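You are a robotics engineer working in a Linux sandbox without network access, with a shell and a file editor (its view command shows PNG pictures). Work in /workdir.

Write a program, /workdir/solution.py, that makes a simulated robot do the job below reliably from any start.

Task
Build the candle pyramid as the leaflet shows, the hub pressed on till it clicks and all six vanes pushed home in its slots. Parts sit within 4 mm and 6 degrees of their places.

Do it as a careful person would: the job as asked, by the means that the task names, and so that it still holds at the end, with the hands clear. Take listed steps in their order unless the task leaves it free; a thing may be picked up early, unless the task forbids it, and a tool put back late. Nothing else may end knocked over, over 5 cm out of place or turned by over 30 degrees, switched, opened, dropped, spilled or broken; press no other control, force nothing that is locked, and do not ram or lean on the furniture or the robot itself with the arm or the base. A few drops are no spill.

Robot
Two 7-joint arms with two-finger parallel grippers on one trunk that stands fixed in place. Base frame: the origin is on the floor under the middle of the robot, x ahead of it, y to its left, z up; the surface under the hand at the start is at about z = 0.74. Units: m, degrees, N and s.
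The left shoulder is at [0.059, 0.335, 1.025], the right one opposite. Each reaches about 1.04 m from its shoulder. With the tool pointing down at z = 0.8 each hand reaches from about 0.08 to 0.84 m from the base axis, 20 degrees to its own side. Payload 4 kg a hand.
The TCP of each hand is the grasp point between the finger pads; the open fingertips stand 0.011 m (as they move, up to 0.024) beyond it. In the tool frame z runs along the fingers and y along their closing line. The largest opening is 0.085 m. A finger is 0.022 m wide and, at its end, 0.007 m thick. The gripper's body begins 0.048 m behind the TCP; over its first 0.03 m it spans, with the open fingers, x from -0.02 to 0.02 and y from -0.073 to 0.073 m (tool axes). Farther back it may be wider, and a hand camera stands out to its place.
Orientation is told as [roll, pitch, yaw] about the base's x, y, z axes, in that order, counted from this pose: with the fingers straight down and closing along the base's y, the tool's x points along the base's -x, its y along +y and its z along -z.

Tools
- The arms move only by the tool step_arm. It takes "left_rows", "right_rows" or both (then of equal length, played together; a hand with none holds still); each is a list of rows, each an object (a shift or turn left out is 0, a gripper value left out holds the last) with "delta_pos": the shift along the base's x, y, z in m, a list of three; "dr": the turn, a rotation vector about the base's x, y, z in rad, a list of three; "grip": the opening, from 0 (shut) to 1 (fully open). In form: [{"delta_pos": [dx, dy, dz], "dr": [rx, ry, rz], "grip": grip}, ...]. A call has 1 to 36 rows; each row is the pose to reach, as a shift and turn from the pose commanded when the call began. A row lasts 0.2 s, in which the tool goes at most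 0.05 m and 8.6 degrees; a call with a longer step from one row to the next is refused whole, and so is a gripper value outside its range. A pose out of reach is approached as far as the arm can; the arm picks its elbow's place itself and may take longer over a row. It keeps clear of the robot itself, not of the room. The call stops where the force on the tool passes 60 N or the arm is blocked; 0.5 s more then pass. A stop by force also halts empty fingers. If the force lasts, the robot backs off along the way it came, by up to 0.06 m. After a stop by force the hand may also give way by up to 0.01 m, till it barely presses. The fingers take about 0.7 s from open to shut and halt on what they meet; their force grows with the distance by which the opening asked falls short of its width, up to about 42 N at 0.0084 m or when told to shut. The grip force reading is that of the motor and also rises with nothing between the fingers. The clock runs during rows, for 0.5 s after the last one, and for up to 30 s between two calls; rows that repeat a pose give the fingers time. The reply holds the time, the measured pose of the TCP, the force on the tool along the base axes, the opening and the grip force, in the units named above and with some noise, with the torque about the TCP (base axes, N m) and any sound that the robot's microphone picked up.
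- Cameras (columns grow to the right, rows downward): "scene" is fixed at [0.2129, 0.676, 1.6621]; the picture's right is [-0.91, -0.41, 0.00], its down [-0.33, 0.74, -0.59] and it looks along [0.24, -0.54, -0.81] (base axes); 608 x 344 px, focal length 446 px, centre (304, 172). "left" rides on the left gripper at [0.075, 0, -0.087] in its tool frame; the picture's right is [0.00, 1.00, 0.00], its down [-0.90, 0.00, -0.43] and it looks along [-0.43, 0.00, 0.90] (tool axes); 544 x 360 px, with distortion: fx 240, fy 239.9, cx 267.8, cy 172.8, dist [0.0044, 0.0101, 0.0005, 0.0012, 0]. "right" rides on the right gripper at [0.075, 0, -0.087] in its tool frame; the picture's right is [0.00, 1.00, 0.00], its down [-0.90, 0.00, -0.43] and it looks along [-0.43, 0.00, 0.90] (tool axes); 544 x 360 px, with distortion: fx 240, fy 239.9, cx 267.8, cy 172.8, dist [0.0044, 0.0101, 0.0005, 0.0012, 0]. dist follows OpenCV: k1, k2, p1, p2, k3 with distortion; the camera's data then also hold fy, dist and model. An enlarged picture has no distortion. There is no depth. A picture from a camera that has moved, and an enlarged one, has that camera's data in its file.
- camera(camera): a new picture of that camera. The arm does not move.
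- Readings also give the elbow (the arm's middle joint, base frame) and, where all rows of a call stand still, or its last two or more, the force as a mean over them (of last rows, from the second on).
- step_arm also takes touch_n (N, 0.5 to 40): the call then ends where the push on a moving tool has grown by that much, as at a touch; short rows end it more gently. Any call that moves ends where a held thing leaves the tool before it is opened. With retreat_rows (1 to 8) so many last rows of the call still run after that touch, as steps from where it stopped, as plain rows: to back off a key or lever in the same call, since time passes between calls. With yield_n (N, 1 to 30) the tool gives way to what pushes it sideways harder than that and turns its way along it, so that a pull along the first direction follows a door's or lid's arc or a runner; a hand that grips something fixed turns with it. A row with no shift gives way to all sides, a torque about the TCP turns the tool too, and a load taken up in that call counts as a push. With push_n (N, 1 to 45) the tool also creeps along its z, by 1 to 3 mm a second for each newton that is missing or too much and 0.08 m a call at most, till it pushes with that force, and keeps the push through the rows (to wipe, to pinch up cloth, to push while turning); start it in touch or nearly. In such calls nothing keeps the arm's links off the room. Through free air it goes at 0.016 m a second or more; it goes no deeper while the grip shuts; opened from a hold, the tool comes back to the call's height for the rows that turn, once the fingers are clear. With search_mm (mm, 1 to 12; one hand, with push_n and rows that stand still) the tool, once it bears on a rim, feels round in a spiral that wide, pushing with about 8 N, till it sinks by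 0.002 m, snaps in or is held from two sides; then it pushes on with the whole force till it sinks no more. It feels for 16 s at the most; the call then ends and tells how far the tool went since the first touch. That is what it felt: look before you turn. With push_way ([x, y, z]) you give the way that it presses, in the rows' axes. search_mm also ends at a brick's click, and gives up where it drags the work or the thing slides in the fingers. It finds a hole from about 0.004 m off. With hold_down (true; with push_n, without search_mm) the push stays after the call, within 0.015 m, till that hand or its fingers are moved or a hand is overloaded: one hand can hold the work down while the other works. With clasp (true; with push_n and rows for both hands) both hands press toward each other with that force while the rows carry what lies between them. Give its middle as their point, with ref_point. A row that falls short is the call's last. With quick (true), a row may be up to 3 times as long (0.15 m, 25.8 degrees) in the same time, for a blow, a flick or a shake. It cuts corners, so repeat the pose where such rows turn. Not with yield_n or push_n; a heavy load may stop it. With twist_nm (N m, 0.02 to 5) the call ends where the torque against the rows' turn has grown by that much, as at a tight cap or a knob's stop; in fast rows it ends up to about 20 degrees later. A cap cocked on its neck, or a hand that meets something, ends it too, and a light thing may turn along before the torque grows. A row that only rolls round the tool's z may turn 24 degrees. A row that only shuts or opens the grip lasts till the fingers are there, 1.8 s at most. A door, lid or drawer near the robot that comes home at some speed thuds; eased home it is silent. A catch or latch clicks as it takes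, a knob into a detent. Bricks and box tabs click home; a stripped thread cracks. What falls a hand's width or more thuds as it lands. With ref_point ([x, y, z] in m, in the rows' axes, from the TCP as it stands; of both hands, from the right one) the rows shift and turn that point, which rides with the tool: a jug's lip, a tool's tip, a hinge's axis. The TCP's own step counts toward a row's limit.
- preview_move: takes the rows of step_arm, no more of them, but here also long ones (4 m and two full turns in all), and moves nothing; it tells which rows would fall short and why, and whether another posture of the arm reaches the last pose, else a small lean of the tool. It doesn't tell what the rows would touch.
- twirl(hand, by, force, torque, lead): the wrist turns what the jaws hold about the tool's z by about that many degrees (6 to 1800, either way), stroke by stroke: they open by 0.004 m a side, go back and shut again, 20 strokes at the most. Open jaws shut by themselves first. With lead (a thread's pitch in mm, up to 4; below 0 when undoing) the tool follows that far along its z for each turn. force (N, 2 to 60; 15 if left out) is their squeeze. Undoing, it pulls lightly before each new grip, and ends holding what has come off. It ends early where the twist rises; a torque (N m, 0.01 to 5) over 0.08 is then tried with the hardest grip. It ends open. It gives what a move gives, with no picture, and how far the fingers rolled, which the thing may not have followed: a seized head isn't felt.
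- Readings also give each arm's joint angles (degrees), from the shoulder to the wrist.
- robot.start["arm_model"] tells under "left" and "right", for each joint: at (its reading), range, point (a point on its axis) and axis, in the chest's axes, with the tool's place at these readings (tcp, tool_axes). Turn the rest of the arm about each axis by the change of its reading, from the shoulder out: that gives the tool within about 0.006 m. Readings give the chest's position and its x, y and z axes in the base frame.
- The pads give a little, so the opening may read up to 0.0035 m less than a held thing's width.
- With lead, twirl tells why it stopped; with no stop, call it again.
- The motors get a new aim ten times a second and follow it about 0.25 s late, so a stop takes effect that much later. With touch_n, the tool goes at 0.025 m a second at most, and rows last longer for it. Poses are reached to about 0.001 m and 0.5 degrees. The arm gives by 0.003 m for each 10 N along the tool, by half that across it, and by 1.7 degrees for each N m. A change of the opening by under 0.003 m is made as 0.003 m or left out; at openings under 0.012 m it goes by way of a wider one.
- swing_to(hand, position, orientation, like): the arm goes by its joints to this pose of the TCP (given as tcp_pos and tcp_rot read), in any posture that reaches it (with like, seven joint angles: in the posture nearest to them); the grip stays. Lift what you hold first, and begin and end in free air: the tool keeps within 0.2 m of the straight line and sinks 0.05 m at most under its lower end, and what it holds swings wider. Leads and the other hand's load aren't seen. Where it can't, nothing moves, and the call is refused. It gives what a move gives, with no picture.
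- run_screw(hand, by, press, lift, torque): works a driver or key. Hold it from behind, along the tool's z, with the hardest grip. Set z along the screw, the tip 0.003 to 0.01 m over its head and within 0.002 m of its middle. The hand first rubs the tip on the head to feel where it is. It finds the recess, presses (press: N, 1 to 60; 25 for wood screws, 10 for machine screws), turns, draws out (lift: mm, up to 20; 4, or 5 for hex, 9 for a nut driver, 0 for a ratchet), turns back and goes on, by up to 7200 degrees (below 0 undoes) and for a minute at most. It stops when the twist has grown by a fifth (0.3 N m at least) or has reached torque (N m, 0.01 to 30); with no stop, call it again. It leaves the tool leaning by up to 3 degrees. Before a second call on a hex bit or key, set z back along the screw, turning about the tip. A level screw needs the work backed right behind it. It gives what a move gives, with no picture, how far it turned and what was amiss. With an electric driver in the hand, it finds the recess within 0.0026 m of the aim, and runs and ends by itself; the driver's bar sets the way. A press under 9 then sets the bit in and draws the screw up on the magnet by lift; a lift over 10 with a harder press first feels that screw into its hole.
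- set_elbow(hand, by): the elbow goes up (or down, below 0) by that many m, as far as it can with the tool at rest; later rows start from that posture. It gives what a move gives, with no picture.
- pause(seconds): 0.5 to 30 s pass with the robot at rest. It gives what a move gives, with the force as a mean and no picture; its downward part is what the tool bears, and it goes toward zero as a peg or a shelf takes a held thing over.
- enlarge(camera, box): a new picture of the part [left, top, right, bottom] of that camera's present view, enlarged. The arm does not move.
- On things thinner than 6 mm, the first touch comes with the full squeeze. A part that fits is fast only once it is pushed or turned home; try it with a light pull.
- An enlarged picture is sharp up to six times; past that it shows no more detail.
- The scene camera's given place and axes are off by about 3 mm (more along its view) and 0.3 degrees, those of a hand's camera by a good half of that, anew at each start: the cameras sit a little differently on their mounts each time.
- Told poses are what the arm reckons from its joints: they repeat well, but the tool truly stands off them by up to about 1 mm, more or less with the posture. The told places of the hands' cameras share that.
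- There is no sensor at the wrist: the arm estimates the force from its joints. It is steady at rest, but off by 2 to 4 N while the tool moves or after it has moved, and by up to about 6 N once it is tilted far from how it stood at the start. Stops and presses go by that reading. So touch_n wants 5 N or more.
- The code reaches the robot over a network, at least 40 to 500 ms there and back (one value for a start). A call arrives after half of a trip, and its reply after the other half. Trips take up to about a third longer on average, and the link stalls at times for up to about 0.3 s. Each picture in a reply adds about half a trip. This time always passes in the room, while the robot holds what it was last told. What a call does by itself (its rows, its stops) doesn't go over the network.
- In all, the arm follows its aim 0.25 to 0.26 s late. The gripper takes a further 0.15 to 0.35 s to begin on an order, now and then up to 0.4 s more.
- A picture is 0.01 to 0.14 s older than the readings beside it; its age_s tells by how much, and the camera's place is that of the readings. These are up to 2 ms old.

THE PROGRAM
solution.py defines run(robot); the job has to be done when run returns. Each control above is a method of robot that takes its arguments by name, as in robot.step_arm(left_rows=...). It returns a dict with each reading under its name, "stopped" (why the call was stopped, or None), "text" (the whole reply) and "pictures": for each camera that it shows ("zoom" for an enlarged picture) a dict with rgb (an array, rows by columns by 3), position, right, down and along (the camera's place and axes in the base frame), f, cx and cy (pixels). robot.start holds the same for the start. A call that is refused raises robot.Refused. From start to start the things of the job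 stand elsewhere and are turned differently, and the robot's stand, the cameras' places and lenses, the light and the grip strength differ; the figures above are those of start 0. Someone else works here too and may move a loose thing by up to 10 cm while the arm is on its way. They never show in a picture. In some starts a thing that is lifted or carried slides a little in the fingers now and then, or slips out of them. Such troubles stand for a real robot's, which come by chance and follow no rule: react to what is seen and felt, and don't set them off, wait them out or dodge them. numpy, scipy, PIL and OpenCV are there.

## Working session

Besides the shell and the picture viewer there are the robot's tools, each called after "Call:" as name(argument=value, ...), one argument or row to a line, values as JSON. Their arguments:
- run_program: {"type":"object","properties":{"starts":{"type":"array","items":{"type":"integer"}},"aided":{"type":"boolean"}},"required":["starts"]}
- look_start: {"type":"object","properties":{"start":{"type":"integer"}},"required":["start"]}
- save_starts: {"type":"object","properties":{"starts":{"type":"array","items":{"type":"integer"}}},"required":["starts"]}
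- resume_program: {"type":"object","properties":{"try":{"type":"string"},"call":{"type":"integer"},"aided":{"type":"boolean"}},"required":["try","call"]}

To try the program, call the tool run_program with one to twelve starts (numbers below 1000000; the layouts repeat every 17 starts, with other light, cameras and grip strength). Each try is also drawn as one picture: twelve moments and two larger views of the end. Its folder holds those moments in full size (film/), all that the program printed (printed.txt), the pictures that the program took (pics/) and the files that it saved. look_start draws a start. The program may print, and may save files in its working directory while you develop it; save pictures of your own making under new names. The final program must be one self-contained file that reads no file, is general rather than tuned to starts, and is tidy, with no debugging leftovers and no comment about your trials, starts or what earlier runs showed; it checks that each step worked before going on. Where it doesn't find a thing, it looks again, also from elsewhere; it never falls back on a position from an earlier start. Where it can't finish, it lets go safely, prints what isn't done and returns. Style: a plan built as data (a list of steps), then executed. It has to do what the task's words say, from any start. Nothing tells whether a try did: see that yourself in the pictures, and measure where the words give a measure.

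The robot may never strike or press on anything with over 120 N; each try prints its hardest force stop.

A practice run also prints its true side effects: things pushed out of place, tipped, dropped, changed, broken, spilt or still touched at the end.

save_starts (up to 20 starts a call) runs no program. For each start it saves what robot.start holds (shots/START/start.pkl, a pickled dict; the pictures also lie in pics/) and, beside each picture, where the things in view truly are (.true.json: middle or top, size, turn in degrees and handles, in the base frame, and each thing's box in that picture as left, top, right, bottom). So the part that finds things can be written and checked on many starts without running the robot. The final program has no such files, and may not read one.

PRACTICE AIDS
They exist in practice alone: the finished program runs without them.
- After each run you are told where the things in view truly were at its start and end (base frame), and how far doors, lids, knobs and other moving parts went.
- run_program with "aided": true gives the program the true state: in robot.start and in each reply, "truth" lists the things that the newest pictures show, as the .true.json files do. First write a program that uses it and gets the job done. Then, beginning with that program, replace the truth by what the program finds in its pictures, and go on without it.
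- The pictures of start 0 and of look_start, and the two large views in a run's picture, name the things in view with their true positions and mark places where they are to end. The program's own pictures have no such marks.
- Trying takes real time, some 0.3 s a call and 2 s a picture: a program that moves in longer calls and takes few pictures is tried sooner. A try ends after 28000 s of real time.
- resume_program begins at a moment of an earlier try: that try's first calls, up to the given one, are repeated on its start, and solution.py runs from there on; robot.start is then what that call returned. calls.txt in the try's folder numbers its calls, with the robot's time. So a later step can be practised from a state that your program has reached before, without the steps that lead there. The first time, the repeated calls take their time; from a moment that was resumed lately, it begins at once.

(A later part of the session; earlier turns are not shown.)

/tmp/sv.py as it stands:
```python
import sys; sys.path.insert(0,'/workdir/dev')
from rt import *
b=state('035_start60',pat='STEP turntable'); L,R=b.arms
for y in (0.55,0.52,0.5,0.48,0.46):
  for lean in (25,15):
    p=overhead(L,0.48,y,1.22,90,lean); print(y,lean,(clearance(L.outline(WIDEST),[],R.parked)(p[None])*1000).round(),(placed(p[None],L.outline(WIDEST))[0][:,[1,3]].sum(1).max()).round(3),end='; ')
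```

```bash
cd /workdir && cat src/s8_job.py | sed -n 330,610p
```

```text
            self.step({arm: arc(first, first + stroke)})
            self.turn_rotor_to(hub.pose @ turn("z", stroke))
            self.set_fingers(arm, KNOB + ROOM_TO_LET_GO)
            yaw = first + stroke
        self.step({arm: arc(yaw, 0)})

    def sight_hub(self, vane):
        """Measures the hub in a picture of each hand, and returns these."""
        hub = self.first("hub")
        views = [self.look(arm, np.r_[hub.corners(), vane.corners()]) for arm in self.arms]
        self.gauge_hub(views, freedom([2, 2, 1], [1, 1, 3], hub.pose))
        return views

    def standing_out(self, vane, seat):
        """Measures how far a vane that is at its slot, or in it, is from home. One that is let go shows how the hub is turned."""
        views, hub, best = self.sight_hub(vane), self.first("hub"), None
        for yaw in (0, -5, 5, -10, 10, -15, 15) if vane.built else (0,):
            for out in (0, 6, 12, 18) if not best or best.quality < WELL_SEEN else ():
                pose = hub.pose @ turn("z", yaw) @ seat @ shift(out * MM)
                match = fit(vane.shape, pose, views, freedom([2.5, 1, 1], [2, 3, 3], pose @ shift(0.01)), self.without(vane), 0.01)
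                best = match if not best or match.quality > best.quality else best
        if best.quality < SEEN:
            raise Trouble("the vane is not at its slot")
        if vane.built:
            self.turn_rotor_to(hub.pose @ turn("z", heading(best.pose[:3, 0]) - heading((hub.pose @ seat)[:3, 0])))
        self.relocate(vane, best.pose)
        note("vane rel", (inverse(hub.pose @ seat) @ vane.pose)[:3, 3] / MM, np.degrees(between(np.eye(4), inverse(hub.pose @ seat) @ vane.pose)[1]), "%.2f" % best.quality, "yaw %.1f" % heading(hub.pose[:3, 0]))
        return (inverse(hub.pose @ seat) @ vane.pose)[0, 3]

    def strayed(self, holder):
        """How far to the side the hand on the hub is from where it took hold."""
        return (holder.pose - self.anchor)[:3, 3] * [1, 1, 0]

    def bear_down(self, holder, force):
        """Has the hand on the hub press down that hard."""
        for _ in range(3):
            missing = np.clip(force - (holder.force[2] - self.unladen), -20, 20)
            if abs(missing) > 5:
                self.step({holder: [moved(holder.pose, -UP * missing * 0.45 * MM * share) for share in (0.25, 0.5, 0.75, 1)]})

    def press(self, arm, goal, way, limit):
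        """Drives a hand toward the goal till it pushes that hard, while the other one keeps the hub in its place.

        Both arms give under the push, so they are steered against that, and are then let back together.
        The pushing hand yields to a force from the side. Returns the push that was reached.
        """
        holder, calm = self.other(arm), arm.force
        rest, given = holder.pose, {hand: np.zeros(6) for hand in self.arms}
        for _ in range(30):
            target, strayed = moved(goal, (holder.pose - rest)[:3, 3]), self.strayed(holder)
            left, push = (target - arm.pose)[:3, 3] @ way, (calm - arm.force) @ way
            note("press", "%.1f mm %.1f N" % (left / MM, push), "side %.1f" % length(np.cross(calm - arm.force, way)), "hub", strayed / MM, "down %.0f" % (holder.force[2] - self.unladen))
            if left < 0.001 or push > limit:
                break
            side, stride = arm.force - calm + push * way, min(left, 0.003)
            back = strayed * (length(strayed) > 0.0007) + way * stride / 2 * (push > 5)
            aims = {arm: moved(target, unit(side) * 0.0005 * max(length(side) - 2.5, 0) - way * (left - stride)),
                    holder: moved(rest, (holder.pose - rest)[:3, 3] - back) if length(back) else holder.pose}
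            if self.step({hand: [aim] * 2 for hand, aim in aims.items()})["stopped"]:
                given = {hand: np.zeros(6) for hand in self.arms}
                break
            for hand, aim in aims.items():
                given[hand] += np.concatenate(between(hand.pose, aim))
        if push > 4:
            back = np.r_[self.strayed(holder), 0, 0, 0]
            self.step({hand: [moved(hand.pose, *np.split(-(given[hand] + back) * share, 2)) for share in np.linspace(0.2, 1, 5)]
                       for hand in self.arms})
        note("eased", arm.force - calm, holder.force, (holder.pose - self.anchor)[:3, 3] / MM)
        self.bear_down(holder, BEARING_DOWN)
        return push

    def find_slot(self, arm, step, seat):
        """Feels for the slot with the held vane under a light push, and returns how far from home it is then."""
        vane, out = arm.held, self.way_out(step, seat)
        try:
            for aside in self.aside + PROBES:
                front = seat @ shift(step.depth + 0.0025, 0, aside)
                for _ in range(3):
                    if length((vane.pose - self.seat_pose(step, front))[:3, 3]) > 0.0008:
                        self.steer(arm, self.seat_pose(step, front) @ inverse(arm.grip))
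                        self.find_in_hand(arm, self.sight_hub(vane))
                note("TRY", aside / MM, (inverse(self.seat_pose(step, seat)) @ vane.pose)[:3, 3] / MM)
                for force in (10, 19):
                    self.press(arm, self.seat_pose(step, front) @ shift(-0.011) @ inverse(arm.grip), -out, force)
                    self.check_hold(arm)
                    left = self.standing_out(vane, seat)
                    if left < step.depth - 0.005:
                        self.aside = (self.aside + (inverse(self.seat_pose(step, seat)) @ vane.pose)[2, 3]) / 2 + 0.1 * MM
                        return left
                    if left > step.depth - 0.002:
                        break
            raise Trouble("the vane does not go into its slot")
        except Trouble:
            self.slide(arm, moved(arm.pose, out * 0.025))
            raise

    def push_home(self, arm, step, seat, left):
        """Pushes the vane on as far as the grip bears, and then by its end with the shut fingers."""
        vane, out, flaw = arm.held, self.way_out(step, seat), "a vane's last millimetres"
        self.press(arm, moved(arm.pose, -out * (left + 0.004)), -out, 29)
        arm.held, vane.host, vane.built, vane.pose = None, self.first("hub"), True, self.seat_pose(step, seat)
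        self.flaws.append(flaw)
        self.set_fingers(arm, arm.width + ROOM_TO_LET_GO)
        self.slide(arm, moved(arm.pose, out * 0.065))
        left = self.standing_out(vane, seat)
        self.set_fingers(arm, 0)
        for attempt, force in enumerate(step.pushes):
            route = self.route(arm, *vane.pose @ shift(0.008) @ [*np.roll(PUSHERS[:3], -attempt, axis=0), *PUSHERS[3:]])
            if not route:
                break
            self.play(arm, route)
            push = self.press(arm, moved(arm.pose, -vane.pose[:3, 0] * (left + 0.022)), -vane.pose[:3, 0], force)
            self.slide(arm, moved(arm.pose, vane.pose[:3, 0] * 0.02))
            before, left = left, self.standing_out(vane, seat)
            if push > 22 and (left < 0.0005 or (attempt and before - 0.0004 < left < HOME)):
                break
        vane.pose = self.seat_pose(step, seat)
        if left < HOME:
            self.flaws.remove(flaw)

    def slot_in(self, arm, step):
        """One hand turns a free slot toward the other and holds the hub, while that one pushes its vane home."""
        hub, vane, holder, way = self.first("hub"), arm.held, self.other(arm), self.onward(arm, step)
        if not way:
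            raise Trouble("there is no free way for the vane")
        if arm.sign * arm.pose[1, 3] < 0:
            self.park(arm)
        station = heading(self.way_out(step, way[0]))
        self.take_knob(holder, self.counter_hold(arm, step, way[0])[1])
        turns = [(wrapped(station - heading(self.way_out(step, seat))), seat) for seat in self.free_seats(step)]
        degrees, slot = min(turns, key=lambda option: abs(option[0]))
        self.turn_rotor(holder, degrees)
        self.set_fingers(holder, 0)
        self.unladen = holder.force[2]
        try:
            self.bear_down(holder, BEARING_DOWN)
            self.anchor = holder.pose
            self.gauge_hub([self.look(holder, hub.corners())], freedom([1.5, 1.5, 0.5], [0.5, 0.5, 3], hub.pose))
            seat = self.bring(arm, step, [slot @ own for own in SYMMETRIES["vane"]], self.without(vane),
                              lambda seat: self.find_in_hand(arm, self.sight_hub(vane)))
            self.push_home(arm, step, seat, self.find_slot(arm, step, seat))
        finally:
            self.bear_down(holder, 0)
            self.let_go(holder)

    def line_up(self):
        """Turns the finished rotor till the figures stand in line with two posts, as the leaflet shows them."""
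        holds = {arm: self.on_knob(arm, range(0, 360, 30)) for arm in self.arms}
        arm = min(holds, key=lambda arm: holds[arm][0])
        self.park(self.other(arm))
        self.park(arm)
        self.take_knob(arm, holds[arm][1])
        self.turn_rotor(arm, wrapped(heading(self.first("base").pose[:3, 0]) - heading(self.first("turntable").pose[:3, 0]), 90))
        self.let_go(arm)
        self.gauge_rotor(arm)

    def look_over(self):
        """Checks from all round that the parts still sit where they were built in."""
        fence, views = Thing("fence", self.first("base").pose, Shape([Lathe("wood", [(0, 125), (250, 145)])])), []
        for arm in self.arms:
            self.park(arm)
        self.things.append(fence)
        try:
            for arm in self.arms:
                views = self.peer(arm, fence, 0, self.peer(arm, fence, 0, views))
                self.park(arm)
        finally:
            self.things.remove(fence)
        self.measure(self.first("turntable"), views, self.play_of(self.first("turntable")))
        for part in [thing for thing in self.things if thing.kind in ("tree", "skep", "candle", "vane") and views]:
            if self.is_gone(part, views) and self.is_gone(part, self.look_round(part, 0.02)):
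                self.things.remove(part)
                raise Trouble(f"a {part.kind} has left its seat")

    def is_gone(self, part, views):
        """Whether the views show the place of a built part without it, however its carrier has turned."""
        axis = part.host.pose
        for yaw in sorted(range(-20, 21, 4), key=abs) if part.kind != "candle" else (0,):
            pose = axis @ turn("z", yaw) @ inverse(axis) @ part.pose
            match = fit(part.shape, pose, views, freedom([2] * 3, [2] * 3, pose), self.without(part), 0.007)
            note("audit", part.kind, yaw, "%.2f" % match.quality, match.count)
            if match.quality > 0.27 or match.count < 60:
                return False
        return True

    # ---- the whole job

    def to_do(self):
        """The steps of the plan that are not done."""
        built = collections.Counter(thing.kind for thing in self.things if thing.built)
        return [step for k, step in enumerate(PLAN) if [other.kind for other in PLAN[:k]].count(step.kind) >= built[step.kind]]

    def take_stock(self):
        """Looks for the base or a tray that may have been moved, and for the parts that have gone astray."""
        missing = collections.Counter(step.kind for step in PLAN) - collections.Counter(thing.kind for thing in self.things)
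        doubtful = [thing for thing in self.things if thing.kind in FURNITURE and not thing.sure]
        views = self.overview() if missing or doubtful else []
        for thing in doubtful:
            self.locate(thing, views)
        for kind in missing.elements():
            self.spot(kind, views)

    def give_up_on(self, part):
        """A part that slipped out close to where it was picked up is looked for there first; else it is struck from the model."""
        if part.origin is not None and length((part.pose - part.origin)[:3, 3]) < 0.06:
            part.pose, part.sure, part.origin = part.origin, False, None
        else:
            self.things.remove(part)

    def recover(self, laid_down):
        """Takes note of a lost part, lays down a held one of the given kinds, and takes both hands out of the way."""
        for arm in self.arms:
            if arm.held:
                self.set_fingers(arm, 0)
                if not self.holds(arm) or self.other(arm).held:
                    part, arm.held = arm.held, None
                    if self.other(arm).held is not part:
                        self.give_up_on(part)
        for arm in sorted(self.arms, key=lambda arm: bool(arm.held)):
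            if arm.held and arm.held.kind in laid_down:
                self.set_down(arm)
            elif not arm.held and arm.opening < WIDEST - 0.02:
                self.set_fingers(arm, arm.opening + ROOM_TO_LET_GO)
            self.park(arm)

    def carry_out(self, step):
        self.take_stock()
        if step.host == "turntable":
            self.true_up(self.first("turntable"))
        arm = self.holder() or self.fetch(step)
        if not self.onward(arm, step):
            arm = self.hand_over(arm, step)
        (self.slot_in if step.host == "hub" else self.build_in)(arm, step)

    def work(self):
        """Works through the plan till it is done, or till one step has failed too often."""
        failures, trouble = collections.Counter(), None
        while failures[len(self.to_do())] < PATIENCE:
            stage = len(self.to_do())
            self.failures = failures[stage]
            try:
                if trouble:
                    self.recover(set(RESTS) - {"vane"} if self.failures % 4 == 0 else ())
                trouble = None
                if not self.surveyed:
                    self.survey()
                elif stage:
                    self.carry_out(self.to_do()[0])
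                else:
                    self.take_stock()
                    self.line_up()
                    self.look_over()
                    return
            except Trouble as latest:
                trouble = latest
                failures[stage] += 1
        print(f"Given up: {trouble}.")

    def finish(self):
        """Leaves the hands empty and clear."""
        for _ in range(3):
            with contextlib.suppress(Trouble):
                return self.recover(RESTS)


def run(robot):
    builder = Builder(robot)
    builder.work()
    builder.finish()
    left = collections.Counter(step.kind for step in builder.to_do())
    if left or builder.flaws:
        print("Not done:", ", ".join([f"{count} x {kind}" for kind, count in left.items()] + builder.flaws))
```

```bash
cd /workdir && cat src/s7_plan.py
```

```text
# ---------------------------------------------------------------- grasps and seats

APPROACH, LIFT, HOVER = 0.07, 0.035, 0.02
ROOM_TO_GRASP, ROOM_TO_LET_GO = 0.018, 0.01

Grasp = collections.namedtuple("Grasp", "pose width cost room sink", defaults=[0.0, ROOM_TO_GRASP, 0.0])
Step = collections.namedtuple("Step", "kind host seats depth pushes", defaults=[()])


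def along_axis(height, width, depth, leans, cost=0.0):
    """Grasps across a round part at a height of its axis, which lies that deep beyond the TCP.

    Those cost more in which the hand's camera sees the part end on.
    """
    return [Grasp(backed(shift(0, 0, height * MM) @ leaning(0, lean), depth * MM), width * MM,
                  cost + abs(lean) / 45 + 1.5 * (15 < lean < 65)) for lean in leans]


def by_faces(x, y, slope, cost=0.0):
    """A grasp of a vane by its faces, from its wide end's side and with the camera toward the tang."""
    pose = shift(x * MM, y * MM, 0) @ turn("z", slope - 90) @ turn("x", -90) @ FINGERS_DOWN
    return Grasp(backed(pose, 5 * MM), 3 * MM, cost)


def on_tips(yaw, lean, opening):
    """The tool's pose in which the lowest corner of its fingertips is at the origin."""
    return leaning(yaw, lean) @ shift(np.sign(lean) * 11 * MM, 0, -fingertip(opening))


def by_edges(pose):
    """Grasps of a vane that lies about flat, with a level closing line. The fingertips sink on till they bear."""
    roll = np.degrees(np.arctan2(pose[2, 1], pose[2, 2]))
    level, slant = turn("x", -roll), np.radians(wrapped(roll, 180))
    return [Grasp(level @ shift(x * MM, 0, -width / 2 * MM * abs(np.sin(slant))) @ on_tips(yaw, lean, width * MM),
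                  width * MM, cost + abs(lean) / 6, sink=0.004)
            for x, width, cost in ((10, 10, 0), (42, 31, 0.5), (94, 47, 3)) if abs(slant) < 1
            for yaw in (0, 180) for lean in (0, -12, 12, -25, 25)]


SLANTS = (-75, -60, -45, -30, -20, 20, 30, 45, 60, 75)
GRASPS = {
    "turntable": along_axis(165, 6, 10, (0, -20, 20)) + along_axis(120, 6, 14, (-60, -45, 45, 60), 1),
    "tree": along_axis(49, 32, 10, SLANTS) + along_axis(49, 32, 18, SLANTS, 1.5),
    "skep": along_axis(18, 29, 14, SLANTS) + along_axis(17, 29, 18, SLANTS, 0.5) + along_axis(22, 28, 18, SLANTS, 1.5),
    "post": along_axis(144, 17, 5, (0,)) + along_axis(110, 14, 21, (-60, 60, 75, 90), 1),
    "candle": along_axis(48, 14, 10, (0, -12, -24, 12)) + along_axis(50, 14, 22, (-75, -60, 60, 75), 1),
    "cross": [Grasp(backed(shift(0, 0, 5.5 * MM) @ leaning(45, 0), depth * MM), 44 * MM, cost)
              for depth, cost in ((13, 0), (18, 1))],
    "hub": along_axis(34.5, 18, 14, (0,)) + along_axis(38, 18, 16, (-60, -45, 45, 60), 1),
    "vane": [by_faces(84, 14, 50), by_faces(86, 13, 38, 0.5), by_faces(82, 14, 62, 0.5), by_faces(86, 15, 74, 2),
             by_faces(90, 16, 84, 3)],
}

# Poses of the shut fingers with their side at a vane's end, the surest first.
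PUSHERS = [by_faces(VANE_LENGTH, 0, slope).pose @ shift(-10.5 * MM, 0, -13 * MM) for slope in (81, 77, 72, 66, 60, 50)]

# Holds on the knob of the hub once it is on. Leaning, a hand reaches farther.
KNOB = 18 * MM
HOLDS = [hold for lean in (0, -12, 12, -24) for hold in along_axis(34.5 + abs(lean) / 5, KNOB / MM, 14, (lean,), abs(lean) / 30)]

# Grasps that only serve to lift a part that lies awkwardly, for the other hand or for a better place.
LIFTS = {
    "turntable": along_axis(90, 6, 18, (-90, -70, 70, 90)),
    "tree": along_axis(49, 32, 16, (0, -95, 95, -120, 120)) + along_axis(20, 14, 21, (-105, -85, 85, 105)),
    "skep": along_axis(22, 28, 17, (0, -95, 95, -120, 120)),
    "post": along_axis(70, 14, 21, (-90, 90)),
    "candle": along_axis(16, 14, 22, (-90, 90)),
    "hub": along_axis(11, 62, 8, (-135, -110, -90, 90, 110, 135, 160, 180)),
    "cross": [],
}


def lifts(kind, pose):
    return by_edges(pose) if kind == "vane" else LIFTS[kind]


ROUND = [turn("z", yaw) for yaw in range(0, 360, 15)]


def both_ends(poses, height):
    return poses + [pose @ shift(0, 0, height * MM) @ turn("x", 180) for pose in poses]


# The turns that leave the grasped place of a part as it was.
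SYMMETRIES = {"post": both_ends(ROUND, POST_LENGTH), "cross": both_ends(ROUND[::6], CROSS_TOP),
              "vane": both_ends(ROUND[:1], 0)}


def round_seats(radius, count, first, height):
    return [shift(x * MM, y * MM, height * MM) for x, y in ring(radius, count, first)]


POST_FOOT = POST_SOCKET_TOP - TENON
FIGURE_SEATS = round_seats(FIGURE_CIRCLE, 2, 0, FIGURE_SOCKET_TOP - PEG)

# The leaflet's steps: the part, what takes it, its seats there, how deep it goes in, and the pushes that send it home.
PLAN = [
    Step("turntable", "base", round_seats(0, 1, 0, BEARING_TOP - DISC_LOW), DISC_LOW * MM, (10,)),
    Step("tree", "turntable", FIGURE_SEATS, PEG * MM),
    Step("skep", "turntable", FIGURE_SEATS, PEG * MM),
    *4 * [Step("post", "base", round_seats(POST_CIRCLE, 4, 0, POST_FOOT), TENON * MM, (15, 24))],
    Step("cross", "base", round_seats(0, 1, 0, POST_FOOT + POST_LENGTH - TENON), 48 * MM, (15, 24)),
    *4 * [Step("candle", "base", round_seats(CUP_CIRCLE, 4, 45, 18), 16 * MM, (10, 18))],
    Step("hub", "turntable", round_seats(0, 1, 0, SHAFT_TOP - 18), 18 * MM, (20, 28, 36, 45, 45)),
    *6 * [Step("vane", "hub", [slot_frame(k) @ shift(-SLOT_DEPTH * MM) for k in range(6)], SLOT_DEPTH * MM,
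               (33, 41, 41, 44, 41, 45, 45, 45))],
]


def cheapest_clear(arm, tools, costs, openings, ways_out, things):
    """Yields the indices and costs of tool poses at which the hand is clear, as well as on its ways out."""
    costs = costs + arm.strain(tools)
    order = [k for k in np.argsort(costs) if costs[k] < 12]
    for first in range(0, len(order), 60):
        batch = order[first:first + 60]
        spheres = np.concatenate([placed(np.array([tools[k], *ways_out(k)]), hand_spheres(openings[k])) for k in batch])
        gap = gaps(spheres, things).reshape(len(batch), -1).min(axis=1)
        found = sorted(zip(costs[batch] + 2 * (1 - gap / 0.008).clip(0), batch, gap))
        yield from ((k, cost) for cost, k, room in found if room > 0.0005)


class Planner(Cell):
    """Chooses grasps, seats and routes."""

    def seat_pose(self, step, seat):
        return self.first(step.host).pose @ seat if step.host else seat

    def room_at(self, spots, part):
        """How far a part is from all that rises above each of the spots."""
        others = np.concatenate([carry(thing.pose, thing.shape.surface(0.02)[0]) for thing in self.without(part)])
        return cdist(spots[:, :2], others[others[:, 2] > spots[0, 2], :2]).min(axis=1) - part.shape.reach

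    def spare_places(self, holder):
        """Poses in which a held part may be laid on the table: away from all else, and where it is easy to grasp anew."""
        spots = np.c_[self.room.corner + self.rng.uniform(0.08, TABLE_SIZE - 0.08, (500, 2)), np.full(500, TABLE)]
        part, room = holder.held, self.room_at(spots, holder.held)
        step, turns = next(step for step in PLAN if step.kind == part.kind), SYMMETRIES.get(part.kind, ROUND)
        rolls = [turn("x", roll) for roll in range(0, 360, 15)] if part.kind == "vane" else turns
        others = [grasp._replace(cost=8) for grasp in lifts(part.kind, np.eye(4))]
        laying = [(holder, roll @ inverse(holder.grip), 0) for roll in rolls]
        taking = [(arm, own @ grasp.pose, grasp.cost) for arm in self.arms for grasp in self.usable(arm, step, part) + others for own in turns]

        def effort(poses, holds):
            return np.min([np.full(len(poses), 30)] + [arm.strain(poses @ hold) + cost for arm, hold, cost in holds
                                                       if (poses[0] @ hold)[2, 2] < -0.6], axis=0)

        places = []
        for tilt in RESTS[part.kind]:
            rest = standing(turn("y", tilt) @ shift(*-part.shape.middle), part.shape, TABLE)
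            poses = np.array([upright(x, y, 0, self.rng.uniform(0, 360)) @ rest for x, y, _ in spots])
            costs = effort(poses, laying) + effort(poses, taking) - 25 * room.clip(None, 0.16) + 100 * (room < 0.04)
            places += [standing(pose @ roll, part.shape, TABLE) for pose in poses[np.argsort(costs)[:15]] for roll in rolls]
        return places

    def free_seats(self, step):
        host = self.first(step.host)
        taken = [thing.pose[:3, 3] for thing in self.things if thing.built and thing.host is host and thing.kind != "turntable"]
        return [seat for seat in step.seats if all(length((host.pose @ seat)[:3, 3] - place) > 0.008 for place in taken)]

    def rotor(self):
        """The hub and the vanes in it."""
        return [self.first("hub")] + [thing for thing in self.things if thing.built and thing.kind == "vane"]

    def on_knob(self, arm, yaws):
        """The cost and the pose of a hand's easiest hold on the hub at one of the yaws."""
        holds = np.array([upright(*self.first("hub").pose[:3, 3], yaw) @ hold.pose for yaw in yaws for hold in HOLDS])
        costs = np.tile([hold.cost for hold in HOLDS], len(yaws)) + arm.strain(backed(holds, APPROACH))
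        return costs.min(), holds[costs.argmin()]

    def counter_hold(self, arm, step, seat):
        """The cost and the pose of the other hand's hold on the hub, with a finger behind the knob as this one pushes."""
        return self.on_knob(self.other(arm), [heading(self.way_out(step, seat)) + 90])

    def partner(self, arm, step, seat):
        """The other arm's body as it will be when this one comes to a seat, if it can get there."""
        other = self.other(arm)
        if step.host != "hub":
            return other.parked
        hold = self.counter_hold(arm, step, seat)[1]
        near = backed(hold, APPROACH)
        route = find_route(other, other.park, np.radians(PARK_JOINTS), near, hand_spheres(2 * KNOB), self.without(arm.held), arm.parked)
        followed = route and self.can_follow(other, route.joints, [near, hold])
        return other.body_at(hold, followed[0]) if followed else None

    def way_out(self, step, seat):
        """The direction in which a part comes out of its seat."""
        return (self.first("hub").pose @ seat)[:3, 0] if step.host == "hub" else UP

    def placements(self, arm, step, grasp, seats, things):
        """Yields the seats, with their costs, at which the hand is clear while it holds a part so."""
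        tools, costs = self.seat_pose(step, np.array(seats)) @ grasp.pose, np.zeros(len(seats))
        if step.host == "hub":
            costs = 0.5 * np.array([self.counter_hold(arm, step, seat)[0] for seat in seats])

        def ways_out(k):
            return [moved(tools[k], self.way_out(step, seats[k]) * (step.depth + HOVER) * share) for share in (0.5, 1)] + [
                backed(tools[k], APPROACH * share) for share in (0.3, 0.6, 1)]

        openings = np.full(len(tools), grasp.width + ROOM_TO_LET_GO)
        for k, cost in cheapest_clear(arm, tools, costs, openings, ways_out, things):
            yield seats[k], cost

    def choices(self, step, part):
        """All ways in which a part may sit, and what is then in the way.

        The hub can be turned to suit a vane. The base is filled from the far side.
        """
        if step.kind == "vane":
            return [yaw @ step.seats[0] @ own for yaw in ROUND for own in SYMMETRIES["vane"]], self.without(part, *self.rotor()[1:])
        turns = {"turntable": ROUND[::6], "hub": ROUND[::4]}.get(step.kind) or SYMMETRIES.get(step.kind, ROUND)
        seats = sorted(self.free_seats(step), key=lambda seat: -self.seat_pose(step, seat)[0, 3])
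        return [seat @ own for seat in (seats[:1] if step.host == "base" else seats) for own in turns], self.without(part)

    def way_to_seat(self, arm, step, grasp, seats, things, start, joints, ahead=True):
        """The seat for a part held so, the route to the pose in front of it, and their cost.

        Planning ahead, the other arm is taken to be where it will be by then, and the hub's other slots to be filled.
        """
        outline = np.r_[hand_spheres(grasp.width), load_spheres(SHAPES[step.kind], inverse(grasp.pose))]
        if ahead and step.host == "hub":
            start, joints = arm.park, np.radians(PARK_JOINTS)
        for seat, cost in itertools.islice(self.placements(arm, step, grasp, seats, things), 6):
            tool = self.seat_pose(step, seat) @ grasp.pose
            hover = moved(tool, self.way_out(step, seat) * (step.depth + HOVER))
            other = self.partner(arm, step, seat) if ahead else self.other(arm).body()
            beside = [Thing("vane", self.seat_pose(step, yaw @ seat)) for yaw in ROUND[4::4] if ahead and step.host == "hub"]
            route = other is not None and find_route(arm, start, joints, hover, outline, things + beside, other)
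            if (route and between_bodies(placed(tool[None], hand_spheres(grasp.width)), other)[0] > 0
                    and self.can_follow(arm, route.joints, [hover, tool, backed(tool, APPROACH)])):
                return seat, route, cost + route.cost
        return None

    def can_follow(self, arm, joints, corners):
        """The joint angles after straight moves from corner to corner, if the arm can make them."""
        followed = arm.follow(joints, np.concatenate([path(a, b) for a, b in zip(corners, corners[1:])]))
        return followed if followed and gaps(followed[1], self.without(*(hand.held for hand in self.arms))).min() > 0 else None

    def usable(self, arm, step, part):
        """The grasps of a part, each with the cost of building it in so."""
        grasps = []
        for grasp in GRASPS[step.kind]:
            _, cost = next(self.placements(arm, step, grasp, *self.choices(step, part)), (None, 20))
            grasps.append(grasp._replace(cost=grasp.cost + cost))
        return grasps

    def picks(self, arm, parts, grasps, tries=12):
        """Yields the cost, the part, the grasp and the arm's pose and joint angles for ways to lift one of the parts."""
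        grasps = grasps + [grasp._replace(cost=grasp.cost + 2, room=ROOM_TO_GRASP / 2) for grasp in grasps]
        options = [(part, grasp._replace(pose=own @ grasp.pose))
                   for grasp in grasps for part in parts for own in SYMMETRIES.get(part.kind, ROUND)]
        tools = np.array([part.pose @ grasp.pose for part, grasp in options])
        costs, openings = np.array([(grasp.cost, grasp.width + grasp.room) for _, grasp in options]).T
        costs += self.rng.uniform(0, min(self.failures, 2), len(costs))

        def ways_out(k):
            return [backed(tools[k], APPROACH * share) for share in (0.3, 0.6, 1)] + [moved(tools[k], UP * LIFT)]

        for k, cost in itertools.islice(cheapest_clear(arm, tools, costs, openings, ways_out, self.things), tries):
            near, lifted = backed(tools[k], APPROACH), moved(tools[k], UP * LIFT)
            route = find_route(arm, arm.pose, arm.joints, near, hand_spheres(openings[k]), self.things, self.other(arm).parked)
            after = route and self.can_follow(arm, route.joints, [near, tools[k], lifted])
            if after:
                yield cost + route.cost, *options[k], lifted, after[0]

    def direct_plans(self, arm, step, parts):
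        """Yields ways to grasp one of the parts from which the same hand can build it in."""
        for cost, part, grasp, lifted, joints in self.picks(arm, parts, self.usable(arm, step, parts[0])):
            onward = self.way_to_seat(arm, step, grasp, *self.choices(step, part), lifted, joints)
            if onward:
                across = step.host == "hub" and arm.sign * lifted[1, 3] < -0.1
                yield cost + onward[2] + 4 * across, arm, part, grasp

    def relay_plans(self, arm, step, parts):
        """Yields ways to lift one of the parts from which the other hand can take it over."""
        for cost, part, grasp, lifted, joints in self.picks(arm, parts, GRASPS[step.kind] + lifts(step.kind, parts[0].pose)):
            meeting = self.meeting(arm, step, part, grasp, lifted, joints)
            if meeting:
                yield cost + meeting[2], arm, part, grasp

    def shift_plans(self, arm, step, parts):
        """Yields ways to lift one of the parts at all."""
        for cost, part, grasp, _, _ in self.picks(arm, parts, GRASPS[step.kind] + lifts(step.kind, parts[0].pose), 50):
            yield cost, arm, part, grasp

    def drag_plans(self, arm, vane):
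        """Yields ways to draw a flat vane into the open under the shut fingertips: the cost, the arm, its pose and the shift."""
        top = inverse(vane.pose) @ shift(*carry(vane.pose, [0.065, 0, 0]) + UP * 0.003)
        touches = [Grasp(top @ on_tips(yaw, lean, 0), 0, abs(lean) / 20, 0) for yaw in range(0, 360, 30) for lean in (0, -20, 20, -40, 40)]
        shifts = np.array([(x, y, 0) for distance in (0.03, 0.06, 0.09) for x, y in ring(distance, 16)])
        ends = vane.middle() + shifts
        costs = (np.min([[arm.strain((shift(*end) @ leaning(yaw, 0))[None])[0] for end in ends] for yaw in (0, 90)], axis=0)
                 + 20 * ~self.room.on_table(ends, 0.09) - 40 * self.room_at(ends, vane).clip(None, 0.1) + self.rng.random(len(ends)))
        for cost, _, touch, lifted, joints in self.picks(arm, [vane], touches):
            tool, outline = vane.pose @ touch.pose, np.r_[hand_spheres(0), load_spheres(vane.shape, inverse(touch.pose))]
            for k in np.argsort(costs)[:30]:
                way = np.array([moved(tool, shifts[k] * share + UP * 0.002) for share in np.linspace(0.15, 1, 12)])
                if gaps(placed(way, outline), self.without(vane)).min() > 0 and self.can_follow(arm, joints, [lifted, tool, way[-1]]):
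                    yield cost + costs[k], arm, tool, shifts[k]
                    break

    def meeting(self, giver, step, part, held, start, joints):
        """The other hand's grasp of a held part, the route to where the hands meet, and their cost."""
        taker, things, rng = self.other(giver), self.without(part), np.random.default_rng(0)
        in_the_way = placed(held.pose[None], np.r_[hand_spheres(held.width), hand_spheres(held.width + ROOM_TO_LET_GO)])[0]
        grasps = [grasp._replace(pose=own @ grasp.pose) for grasp in self.usable(taker, step, part) if grasp.cost < 12
                  for own in SYMMETRIES.get(step.kind, ROUND)[::1 if step.kind == "vane" else 3]]
        grasps = [grasp for grasp in grasps if all(
            between_bodies(placed(backed(grasp.pose, back)[None], hand_spheres(grasp.width + room)), in_the_way)[0] > 0.004
            for back, room in ((0, 0), (0, grasp.room), (APPROACH / 2, grasp.room), (APPROACH, grasp.room)))]
        if not grasps:
            return None
        poses = spins(Rotation.random(3000, rng).as_rotvec())
        poses[:, :3, 3] = rng.uniform([0.35, -0.3, 0.92], [0.6, 0.3, 1.15], (len(poses), 3))
        above_base = np.linalg.norm(poses[:, :2, 3] - self.first("base").pose[:2, 3], axis=1) < 0.2
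        costs = np.array([taker.strain(poses @ grasp.pose) + grasp.cost for grasp in grasps])
        totals = costs.min(axis=0) + giver.strain(poses @ held.pose) + above_base + 3 * poses[:, 2, 3]
        outline = np.r_[hand_spheres(held.width), load_spheres(part.shape, inverse(held.pose))]
        for k in np.argsort(totals)[:10]:
            grasp, offer = grasps[costs[:, k].argmin()], poses[k] @ held.pose
            tool = poses[k] @ grasp.pose
            route = find_route(giver, start, joints, offer, outline, things, taker.parked)
            if not route or gaps(placed(np.array([offer]), outline), things)[0] < 0.02:
                continue
            body = np.r_[placed(offer[None], outline)[0], giver.link_spheres(giver.posture(route.joints)[1][None])[0]]
            way = find_route(taker, taker.park, np.radians(PARK_JOINTS), backed(tool, APPROACH),
                             hand_spheres(grasp.width + ROOM_TO_GRASP), things, body)
            if (way and gaps(placed(tool[None], hand_spheres(WIDEST)), things)[0] > 0.02
                    and self.can_follow(taker, way.joints, [backed(tool, APPROACH), tool])
                    and self.can_follow(giver, route.joints, [offer, backed(offer, APPROACH)])):
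                return grasp, route, totals[k] + route.cost + way.cost
        return None
```

```bash
cd /workdir && cat dev/sv.py; cat dev/st.py; cat dev/lr.sh; cat dev/dl.sh; cat dev/drop.py; cat dev/wrap.py; ls runs/035_start65 | head -20; cat dev/s1.py
```

```text
"""sv.py RUN KIND [k]: redo the k-th survey's search offline"""
from ov import *
def survey_sets(run):
    run='/workdir/runs/'+run; seen={}
    for f in fits(run):
        if f['kind']=='leaflet': seen.setdefault(f['call'],f)
    return [views_of(run,f) for f in seen.values()]
def redo(V,upto):
    c=Cell.__new__(Cell); c.things=[]; c.decoys=[]; c.arms=[]; c.room=Room(V)
    for kind in (*FURNITURE,'hub','turntable','tree','skep'):
        if kind==upto: return c
        try: c.spot(kind,V)
        except Trouble as e: print(e)
if __name__=='__main__':
    V=survey_sets(sys.argv[1])[int(sys.argv[3]) if len(sys.argv)>3 else 0]; kind=sys.argv[2]; c=redo(V,kind); print(c.room.corner,c.room.gains)
    print([(t.kind,t.middle().round(3).tolist()) for t in c.things if not t.host])
    r=search(kind,V,c.room,c.things,least=-9); print(len(r),[carry(p,SHAPES[kind].middle).round(3) for p in r[:1]])
    cols=Pattern([(SHAPES[kind],np.eye(4))],np.random.default_rng(0)).colours; ims=[]
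    for v in V:
        e=evidence(v,c.room,cols,c.things).max(0)[1:-1,1:-1]; im=v.rgb.copy(); im[e>0.3]=(255,0,255); im[e==0]//=2; ims.append(im)
    save(ims,'/workdir/pics/m.png',3)
"""helpers: load a saved state into a Builder without a robot; top view drawing"""
import sys,glob,os,pickle
_src=''.join(open(f).read() for f in sorted(glob.glob('/workdir/src/s*.py')))+"\nRESUME=None\nSTOP_AT=None\nSKIP=True\n"+open('/workdir/dev/wrap.py').read()
open('/tmp/st_src.py','w').write(_src); exec(compile(_src,'/tmp/st_src.py','exec'))
from meas import save
VERB=[0]
def note(*a):
    if VERB[0]: print(*a)
class _R:
    class Refused(Exception): pass
def state(run,n=None,pat=None):
    d='/workdir/runs/'+run
    if pat:
        import re
        l=[l for l in open(d+'/log.txt') if pat in l][0]; n=min(k for k in (int(f.split('_')[-1][:-4]) for f in glob.glob(d+'/state_*.pkl')) if k>=int(re.match(r'\[(\d+)',l)[1]))
    st=pickle.load(open(f'{d}/state_{n}.pkl','rb')); r=_R(); r.start=st['start']; b=Builder(r); _restore(b,st); return b
PAL=dict(wood=(120,80,50),brass=(200,170,60),beech=(220,180,120),fir=(30,110,70),steel=(200,200,210),leaf=(70,170,40),bark=(80,40,20),straw=(230,200,90),wax=(250,210,60),red=(200,40,40),maple=(240,210,170),veneer=(250,240,210),paper=(250,250,250))
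def top(b,spheres=None,box=(0.15,0.95,-0.72,0.72),res=0.002,label=''):
    im=np.full((int((box[1]-box[0])/res),int((box[3]-box[2])/res),3),(125,145,105),np.uint8)
    px=lambda p:np.c_[(box[3]-p[:,1])/res,(box[1]-p[:,0])/res]
    S=[(carry(t.pose,s.corners),s.colour) for t in b.things for s in t.shape.solids]
    for c,col in sorted(S,key=lambda x:x[0][:,2].max()): cv2.fillConvexPoly(im,cv2.convexHull(np.rint(px(c)).astype(np.int32)),PAL.get(col,(0,0,0)))
    if spheres is not None:
        for s in spheres: cv2.circle(im,tuple(np.rint(px(s[None])[0]).astype(int)),int(s[3]/res),(0,0,255),1)
    cv2.putText(im,label,(4,16),0,0.55,(0,0,0),2); return im
#!/bin/bash
# lr.sh RUN FROM TO [width]: log lines of these calls, with moves
awk -v a=$2 -v b=$3 '{n=substr($1,2)+0; if (n>=a && n<=b) print}' /workdir/runs/$1/log.txt | sed -E 's/ [0-9]+s c[0-9]+\]/]/; s/ q \[[-0-9 ]*\]//; s/views \[[0-9, ]*\] //; s/ +/ /g; s/\[ /[/g; s/step_arm //; s/the force on the tool changed.*/TOUCH/; s/, / /g' | cut -c1-${4:-150}
#!/bin/bash
# dl.sh RUN: the drops and what came of them
grep -E "GRASP|TROUBLE|GOOD|DROP|LOST|identify" /workdir/runs/$1/log.txt | grep -v "by the hook" | sed -E 's/\| in .*//; s/ n [0-9]+ views.*->//; s/^\[([0-9]+) [^]]*\]/\1/; s/\.[0-9]+ /&/g; s/ +/ /g; s/(GRASP \w+ \w+) .* lean/\1 lean/; s/GOOD ([0-9]+).*/GOOD/; s/([0-9]{2,})\.[0-9]+/\1/g; s/TROUBLE (the|no) /!/; s/identify/id/' | cut -c1-80 | awk '{printf "%s%s", ($2=="DROP"?"\n":" | "), $0}'; echo

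# ---- dev hook: lets a carried part fall, once per chosen stage
_play = Cell.play; _dropped = set(); _drng = None; DROPS = set()
def _dropping_play(self, arm, route):
    global _drng
    if _drng is None and self.surveyed:
        _drng = np.random.default_rng(int(abs(self.first('base').pose[0, 3]) * 1e6))
        DROPS.update([int(_drng.choice([19, 18, 17, 12, 7])), int(_drng.choice([16, 15, 14, 13, 11, 10, 9, 8])), int(_drng.choice([6, 5, 4, 3, 2, 1]))])
    key = arm.held and len(self.to_do())
    if key in DROPS and key not in _dropped:
        _dropped.add(key); n = int(len(route.rows) * _drng.uniform(0, 0.7))
        for first in range(0, n, 21): self.step({arm: route.rows[first:min(n, first + 21)]})
        note('DROP', arm.side, arm.held.kind, show(arm.held.pose)); self.set_fingers(arm, arm.opening + 0.02)
        raise Trouble('dropped by the hook')
    return _play(self, arm, route)
Cell.play = _dropping_play


# ================= dev wrapper
import pickle, time, os, traceback
np.set_printoptions(precision=2, suppress=True, linewidth=200)
_T0 = time.process_time(); _S = dict(calls=0, t=0.0, views=0, fits=[], robot=None)
def note(*a):
    with open('log.txt', 'a') as f: print(f"[{_S['calls']} {_S['t']:.0f}s c{time.process_time()-_T0:.0f}]", *a, file=f)
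def show(T): return f"{T[:3,3]*1000} tilt {angle(T[:3,2],UP):.1f}@{heading(T[:3,2]):.0f} yaw {heading(T[:3,0]):.1f}"
def _kind(shape): return next((k for k, v in SHAPES.items() if v is shape), '?')
_call = Cell.call
def _logged_call(self, name, **a):
    _S['calls'] += 1
    r = _call(self, name, **a); _S['t'] = r.get('time', _S['t']); _S['last'] = {**_S['last'], **{k: v for k, v in r.items() if 'times;' not in k and 'stopped in' not in k}}
    if name != 'enlarge':
        sides = [s for s in ('left', 'right') if s + '_rows' in a or a.get('hand') == s]
        opts = {k: v for k, v in a.items() if not k.endswith('_rows') and k not in ('position', 'orientation', 'like', 'push_way')}
        snd = [l for l in r['text'].splitlines() if any(w in l.lower() for w in ('heard', 'felt', 'search'))]
        for s in sides:
            rows = a.get(s + '_rows', [])
            note('.', name, s, len(rows), rows[0].get('grip', '') if rows else '', opts or '', r[s + '_tcp_pos'], r[s + '_tcp_rot'], 'F', r[s + '_ft_force'], 'w', r[s + '_gripper_width'], 'q', np.round(r[s + '_joint angles']).astype(int), (r['stopped'] or '')[:90], *snd)
    return r
Cell.call = _logged_call
_look = Cell.look
def _logged_look(self, arm, points=None):
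    v = _look(self, arm, points)
    for h, a in zip(v.hands, self.arms): h.opening = a.opening
    v.n = _S['calls']; v.truth = _S['last'].get('truth'); return v
Cell.look = _logged_look
def _keep(tag, kind, start, m, views, others):
    by, ro = between(start, m.pose); c = SHAPES[kind].middle
    note(tag, kind, 'q %.2f n %d' % (m.quality, m.count), 'views', [v.n for v in views], 'moved', (carry(m.pose, c) - carry(start, c)) * 1000, np.degrees(ro), '->', show(m.pose))
    _S['fits'].append(dict(tag=tag, kind=kind, start=start, pose=m.pose, q=m.quality, call=_S['calls'], others=[(t.kind, t.pose) for t in others if t.kind in SHAPES],
        views=[dict(n=v.n, side=v.side, camera=v.camera, told=v.told, f=v.f, centre=v.centre, hands=[(h.pose, h.opening) for h in v.hands]) for v in views]))
_depth = [0]
def _wrapfit(name):
    f = globals()[name]
    def g(*a, **k):
        _depth[0] += 1
        try: m = f(*a, **k)
        finally: _depth[0] -= 1
        if not _depth[0]:
            if name == 'fit' and _S.get('many') is not None: _S['many'].append((a, m))
            elif name == 'fit': _keep(name, _kind(a[0]), a[1], m, a[2], a[4] if len(a) > 4 else ())
            elif name == 'identify': _keep(name, a[0], a[1][0], m, a[2], a[3])
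            elif name == 'fit_turned': _keep(name, a[0], a[1], m, a[2], a[4])
            else: note(name, show(m[0]), {s: np.r_[e[:3, 3] * 1000, np.degrees(between(np.eye(4), e)[1])] for s, e in m[1].items()})
        return m
    globals()[name] = g
for _n in ('fit', 'identify', 'fit_turned', 'mounting_errors'): _wrapfit(_n)
_search = search
def search(kind, *a):
    r = _search(kind, *a); note('search', kind, len(r), *([show(r[0])] if r else [])); return r
_Trouble_init = Trouble.__init__
def _trouble(self, *a): Exception.__init__(self, *a); note('TROUBLE', *a, '| in', ' < '.join(x.name for x in traceback.extract_stack()[-2::-1] if x.name not in ('g', '_logged_step', '_logged_call'))[:60])
Trouble.__init__ = _trouble
def _state(b):
    ix = lambda t: b.things.index(t) if t in b.things else None
    return dict(start=_S['start'], room=b.room.__dict__, call=_S['calls'], things=[dict(kind=t.kind, pose=t.pose, host=ix(t.host), built=t.built, sure=t.sure) for t in b.things],
                arms=[dict(held=ix(a.held), grip=a.grip, width=a.width, camera_error=a.camera_error) for a in b.arms], reading={k: v for k, v in _S['last'].items() if k not in ('pictures', 'truth')})
def _restore(b, st):
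    b.room = Room.__new__(Room); b.room.__dict__ = st.get('room') or dict(gains=st['gains'], corner=np.array([.24, -.675])); b.room.overhang = .06; b.things = [Thing(t['kind'], t['pose']) for t in st['things']]
    for t, d in zip(b.things, st['things']): t.host, t.built, t.sure = None if d['host'] is None else b.things[d['host']], d['built'], d['sure']
    for a, d in zip(b.arms, st['arms']):
        a.held, a.grip, a.width, a.camera_error = None if d['held'] is None else b.things[d['held']], d['grip'], d['width'], d['camera_error']; a.read(st['reading'])
    b.surveyed = True; b.overviews = 1
_carry_out = Builder.carry_out
def _logged_step(self, step):
    pickle.dump(_state(self), open(f"state_{_S['calls']}.pkl", 'wb')); note('===== STEP', step.kind)
    if step.kind == STOP_AT: raise SystemExit
    return _carry_out(self, step)
Builder.carry_out = _logged_step
class _Proxy:
    def __init__(s, robot, start): s._r, s.start = robot, start
    def __getattr__(s, n): return getattr(s._r, n)
_run = run
def run(robot):
    global PLAN
    _S['start'] = _S['last'] = robot.start
    if RESUME:
        st = pickle.load(open(RESUME, 'rb')); _S['start'] = st['start']; _S['calls'] = st['call']; _S['last'] = st['reading']
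        robot = _Proxy(robot, st['start']); Cell.survey = lambda self: _restore(self, st)
    try: _run(robot)
    except SystemExit: pass
    except Exception: note(traceback.format_exc()); print(traceback.format_exc().splitlines()[-1][-150:])
    finally: pickle.dump(_S['fits'], open('fits.pkl', 'wb')); note('END')
def _wrapmany(name):
    f = getattr(Builder, name)
    def g(self, *a, **k):
        _S['many'] = []
        try: return f(self, *a, **k)
        finally:
            many, _S['many'] = _S['many'], None
            if name == 'gauge_rotor' and many: many = many[1:] or many
            if many:
                x, m = max(many, key=lambda p: p[1].quality); _keep(f'{name}[{len(many)}]', _kind(x[0]) if _kind(x[0]) != '?' else 'hub', many[0][0][1], m, x[2], x[4])
    setattr(Builder, name, g)
for _n in ('find_in_hand', 'gauge_rotor'): _wrapmany(_n)
_grasp = Builder.grasp
def _logged_grasp(self, arm, part, grasp):
    note('GRASP', arm.side, part.kind, show(part.pose), 'lean %.0f' % angle((part.pose @ grasp.pose)[:3, 2], -UP), 'vs axis %.0f' % angle(grasp.pose[:3, 2], -UP), 'cost %.1f room %.0f' % (grasp.cost, grasp.room * 1000)); return _grasp(self, arm, part, grasp)
Builder.grasp = _logged_grasp
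_recover = Builder.recover
def _logged_recover(self, let_down):
    pickle.dump(_state(self), open(f"state_{_S['calls']}.pkl", 'wb')); note('RECOVER', bool(let_down)); return _recover(self, let_down)
Builder.recover = _logged_recover
calls.txt
film
film.png
fits.pkl
log.txt
pics
printed.txt
solution.py
state_112.pkl
state_132.pkl
state_152.pkl
state_178.pkl
state_20.pkl
state_200.pkl
state_238.pkl
state_252.pkl
state_42.pkl
state_64.pkl
state_88.pkl
from ds import *
only=[int(a) for a in sys.argv[1:]]
NAMES={'turntable':'pyramid turntable','skep':'skep figure','tree':'apple tree figure'}
for name,V,g,tr in sets(only):
    t0=time.time(); c=Cell.__new__(Cell); c.things=[]; c.decoys=[]; c.room=Room(V); out=[]; t={x['name']:x for x in tr}
    for kind in (*FURNITURE,'hub','turntable','tree','skep'):
        try:
            r=search(kind,V,c.room,c.things) if kind in RESTS else None
            c.spot(kind,V)
        except Trouble as e: out.append(kind+' NONE'); continue
        if kind in NAMES and NAMES[kind] in t: out.append('%s %.0f (%.2f)'%(kind,1000*length(c.first(kind).middle()-t[NAMES[kind]]['centre']),r[0][1]))
        elif r: out.append('%s %s (%.2f)'%(kind,c.first(kind).middle().round(2),r[0][1]))
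    pickle.dump([(x.kind,x.pose,c.things.index(x.host) if x.host else None) for x in c.things],open(f'/tmp/lay{int(name.split("start")[1])%17}.pkl','wb'))
    print(name[9:],c.room.corner.round(3),*out,'%.0fs'%(time.time()-t0),flush=True)
```

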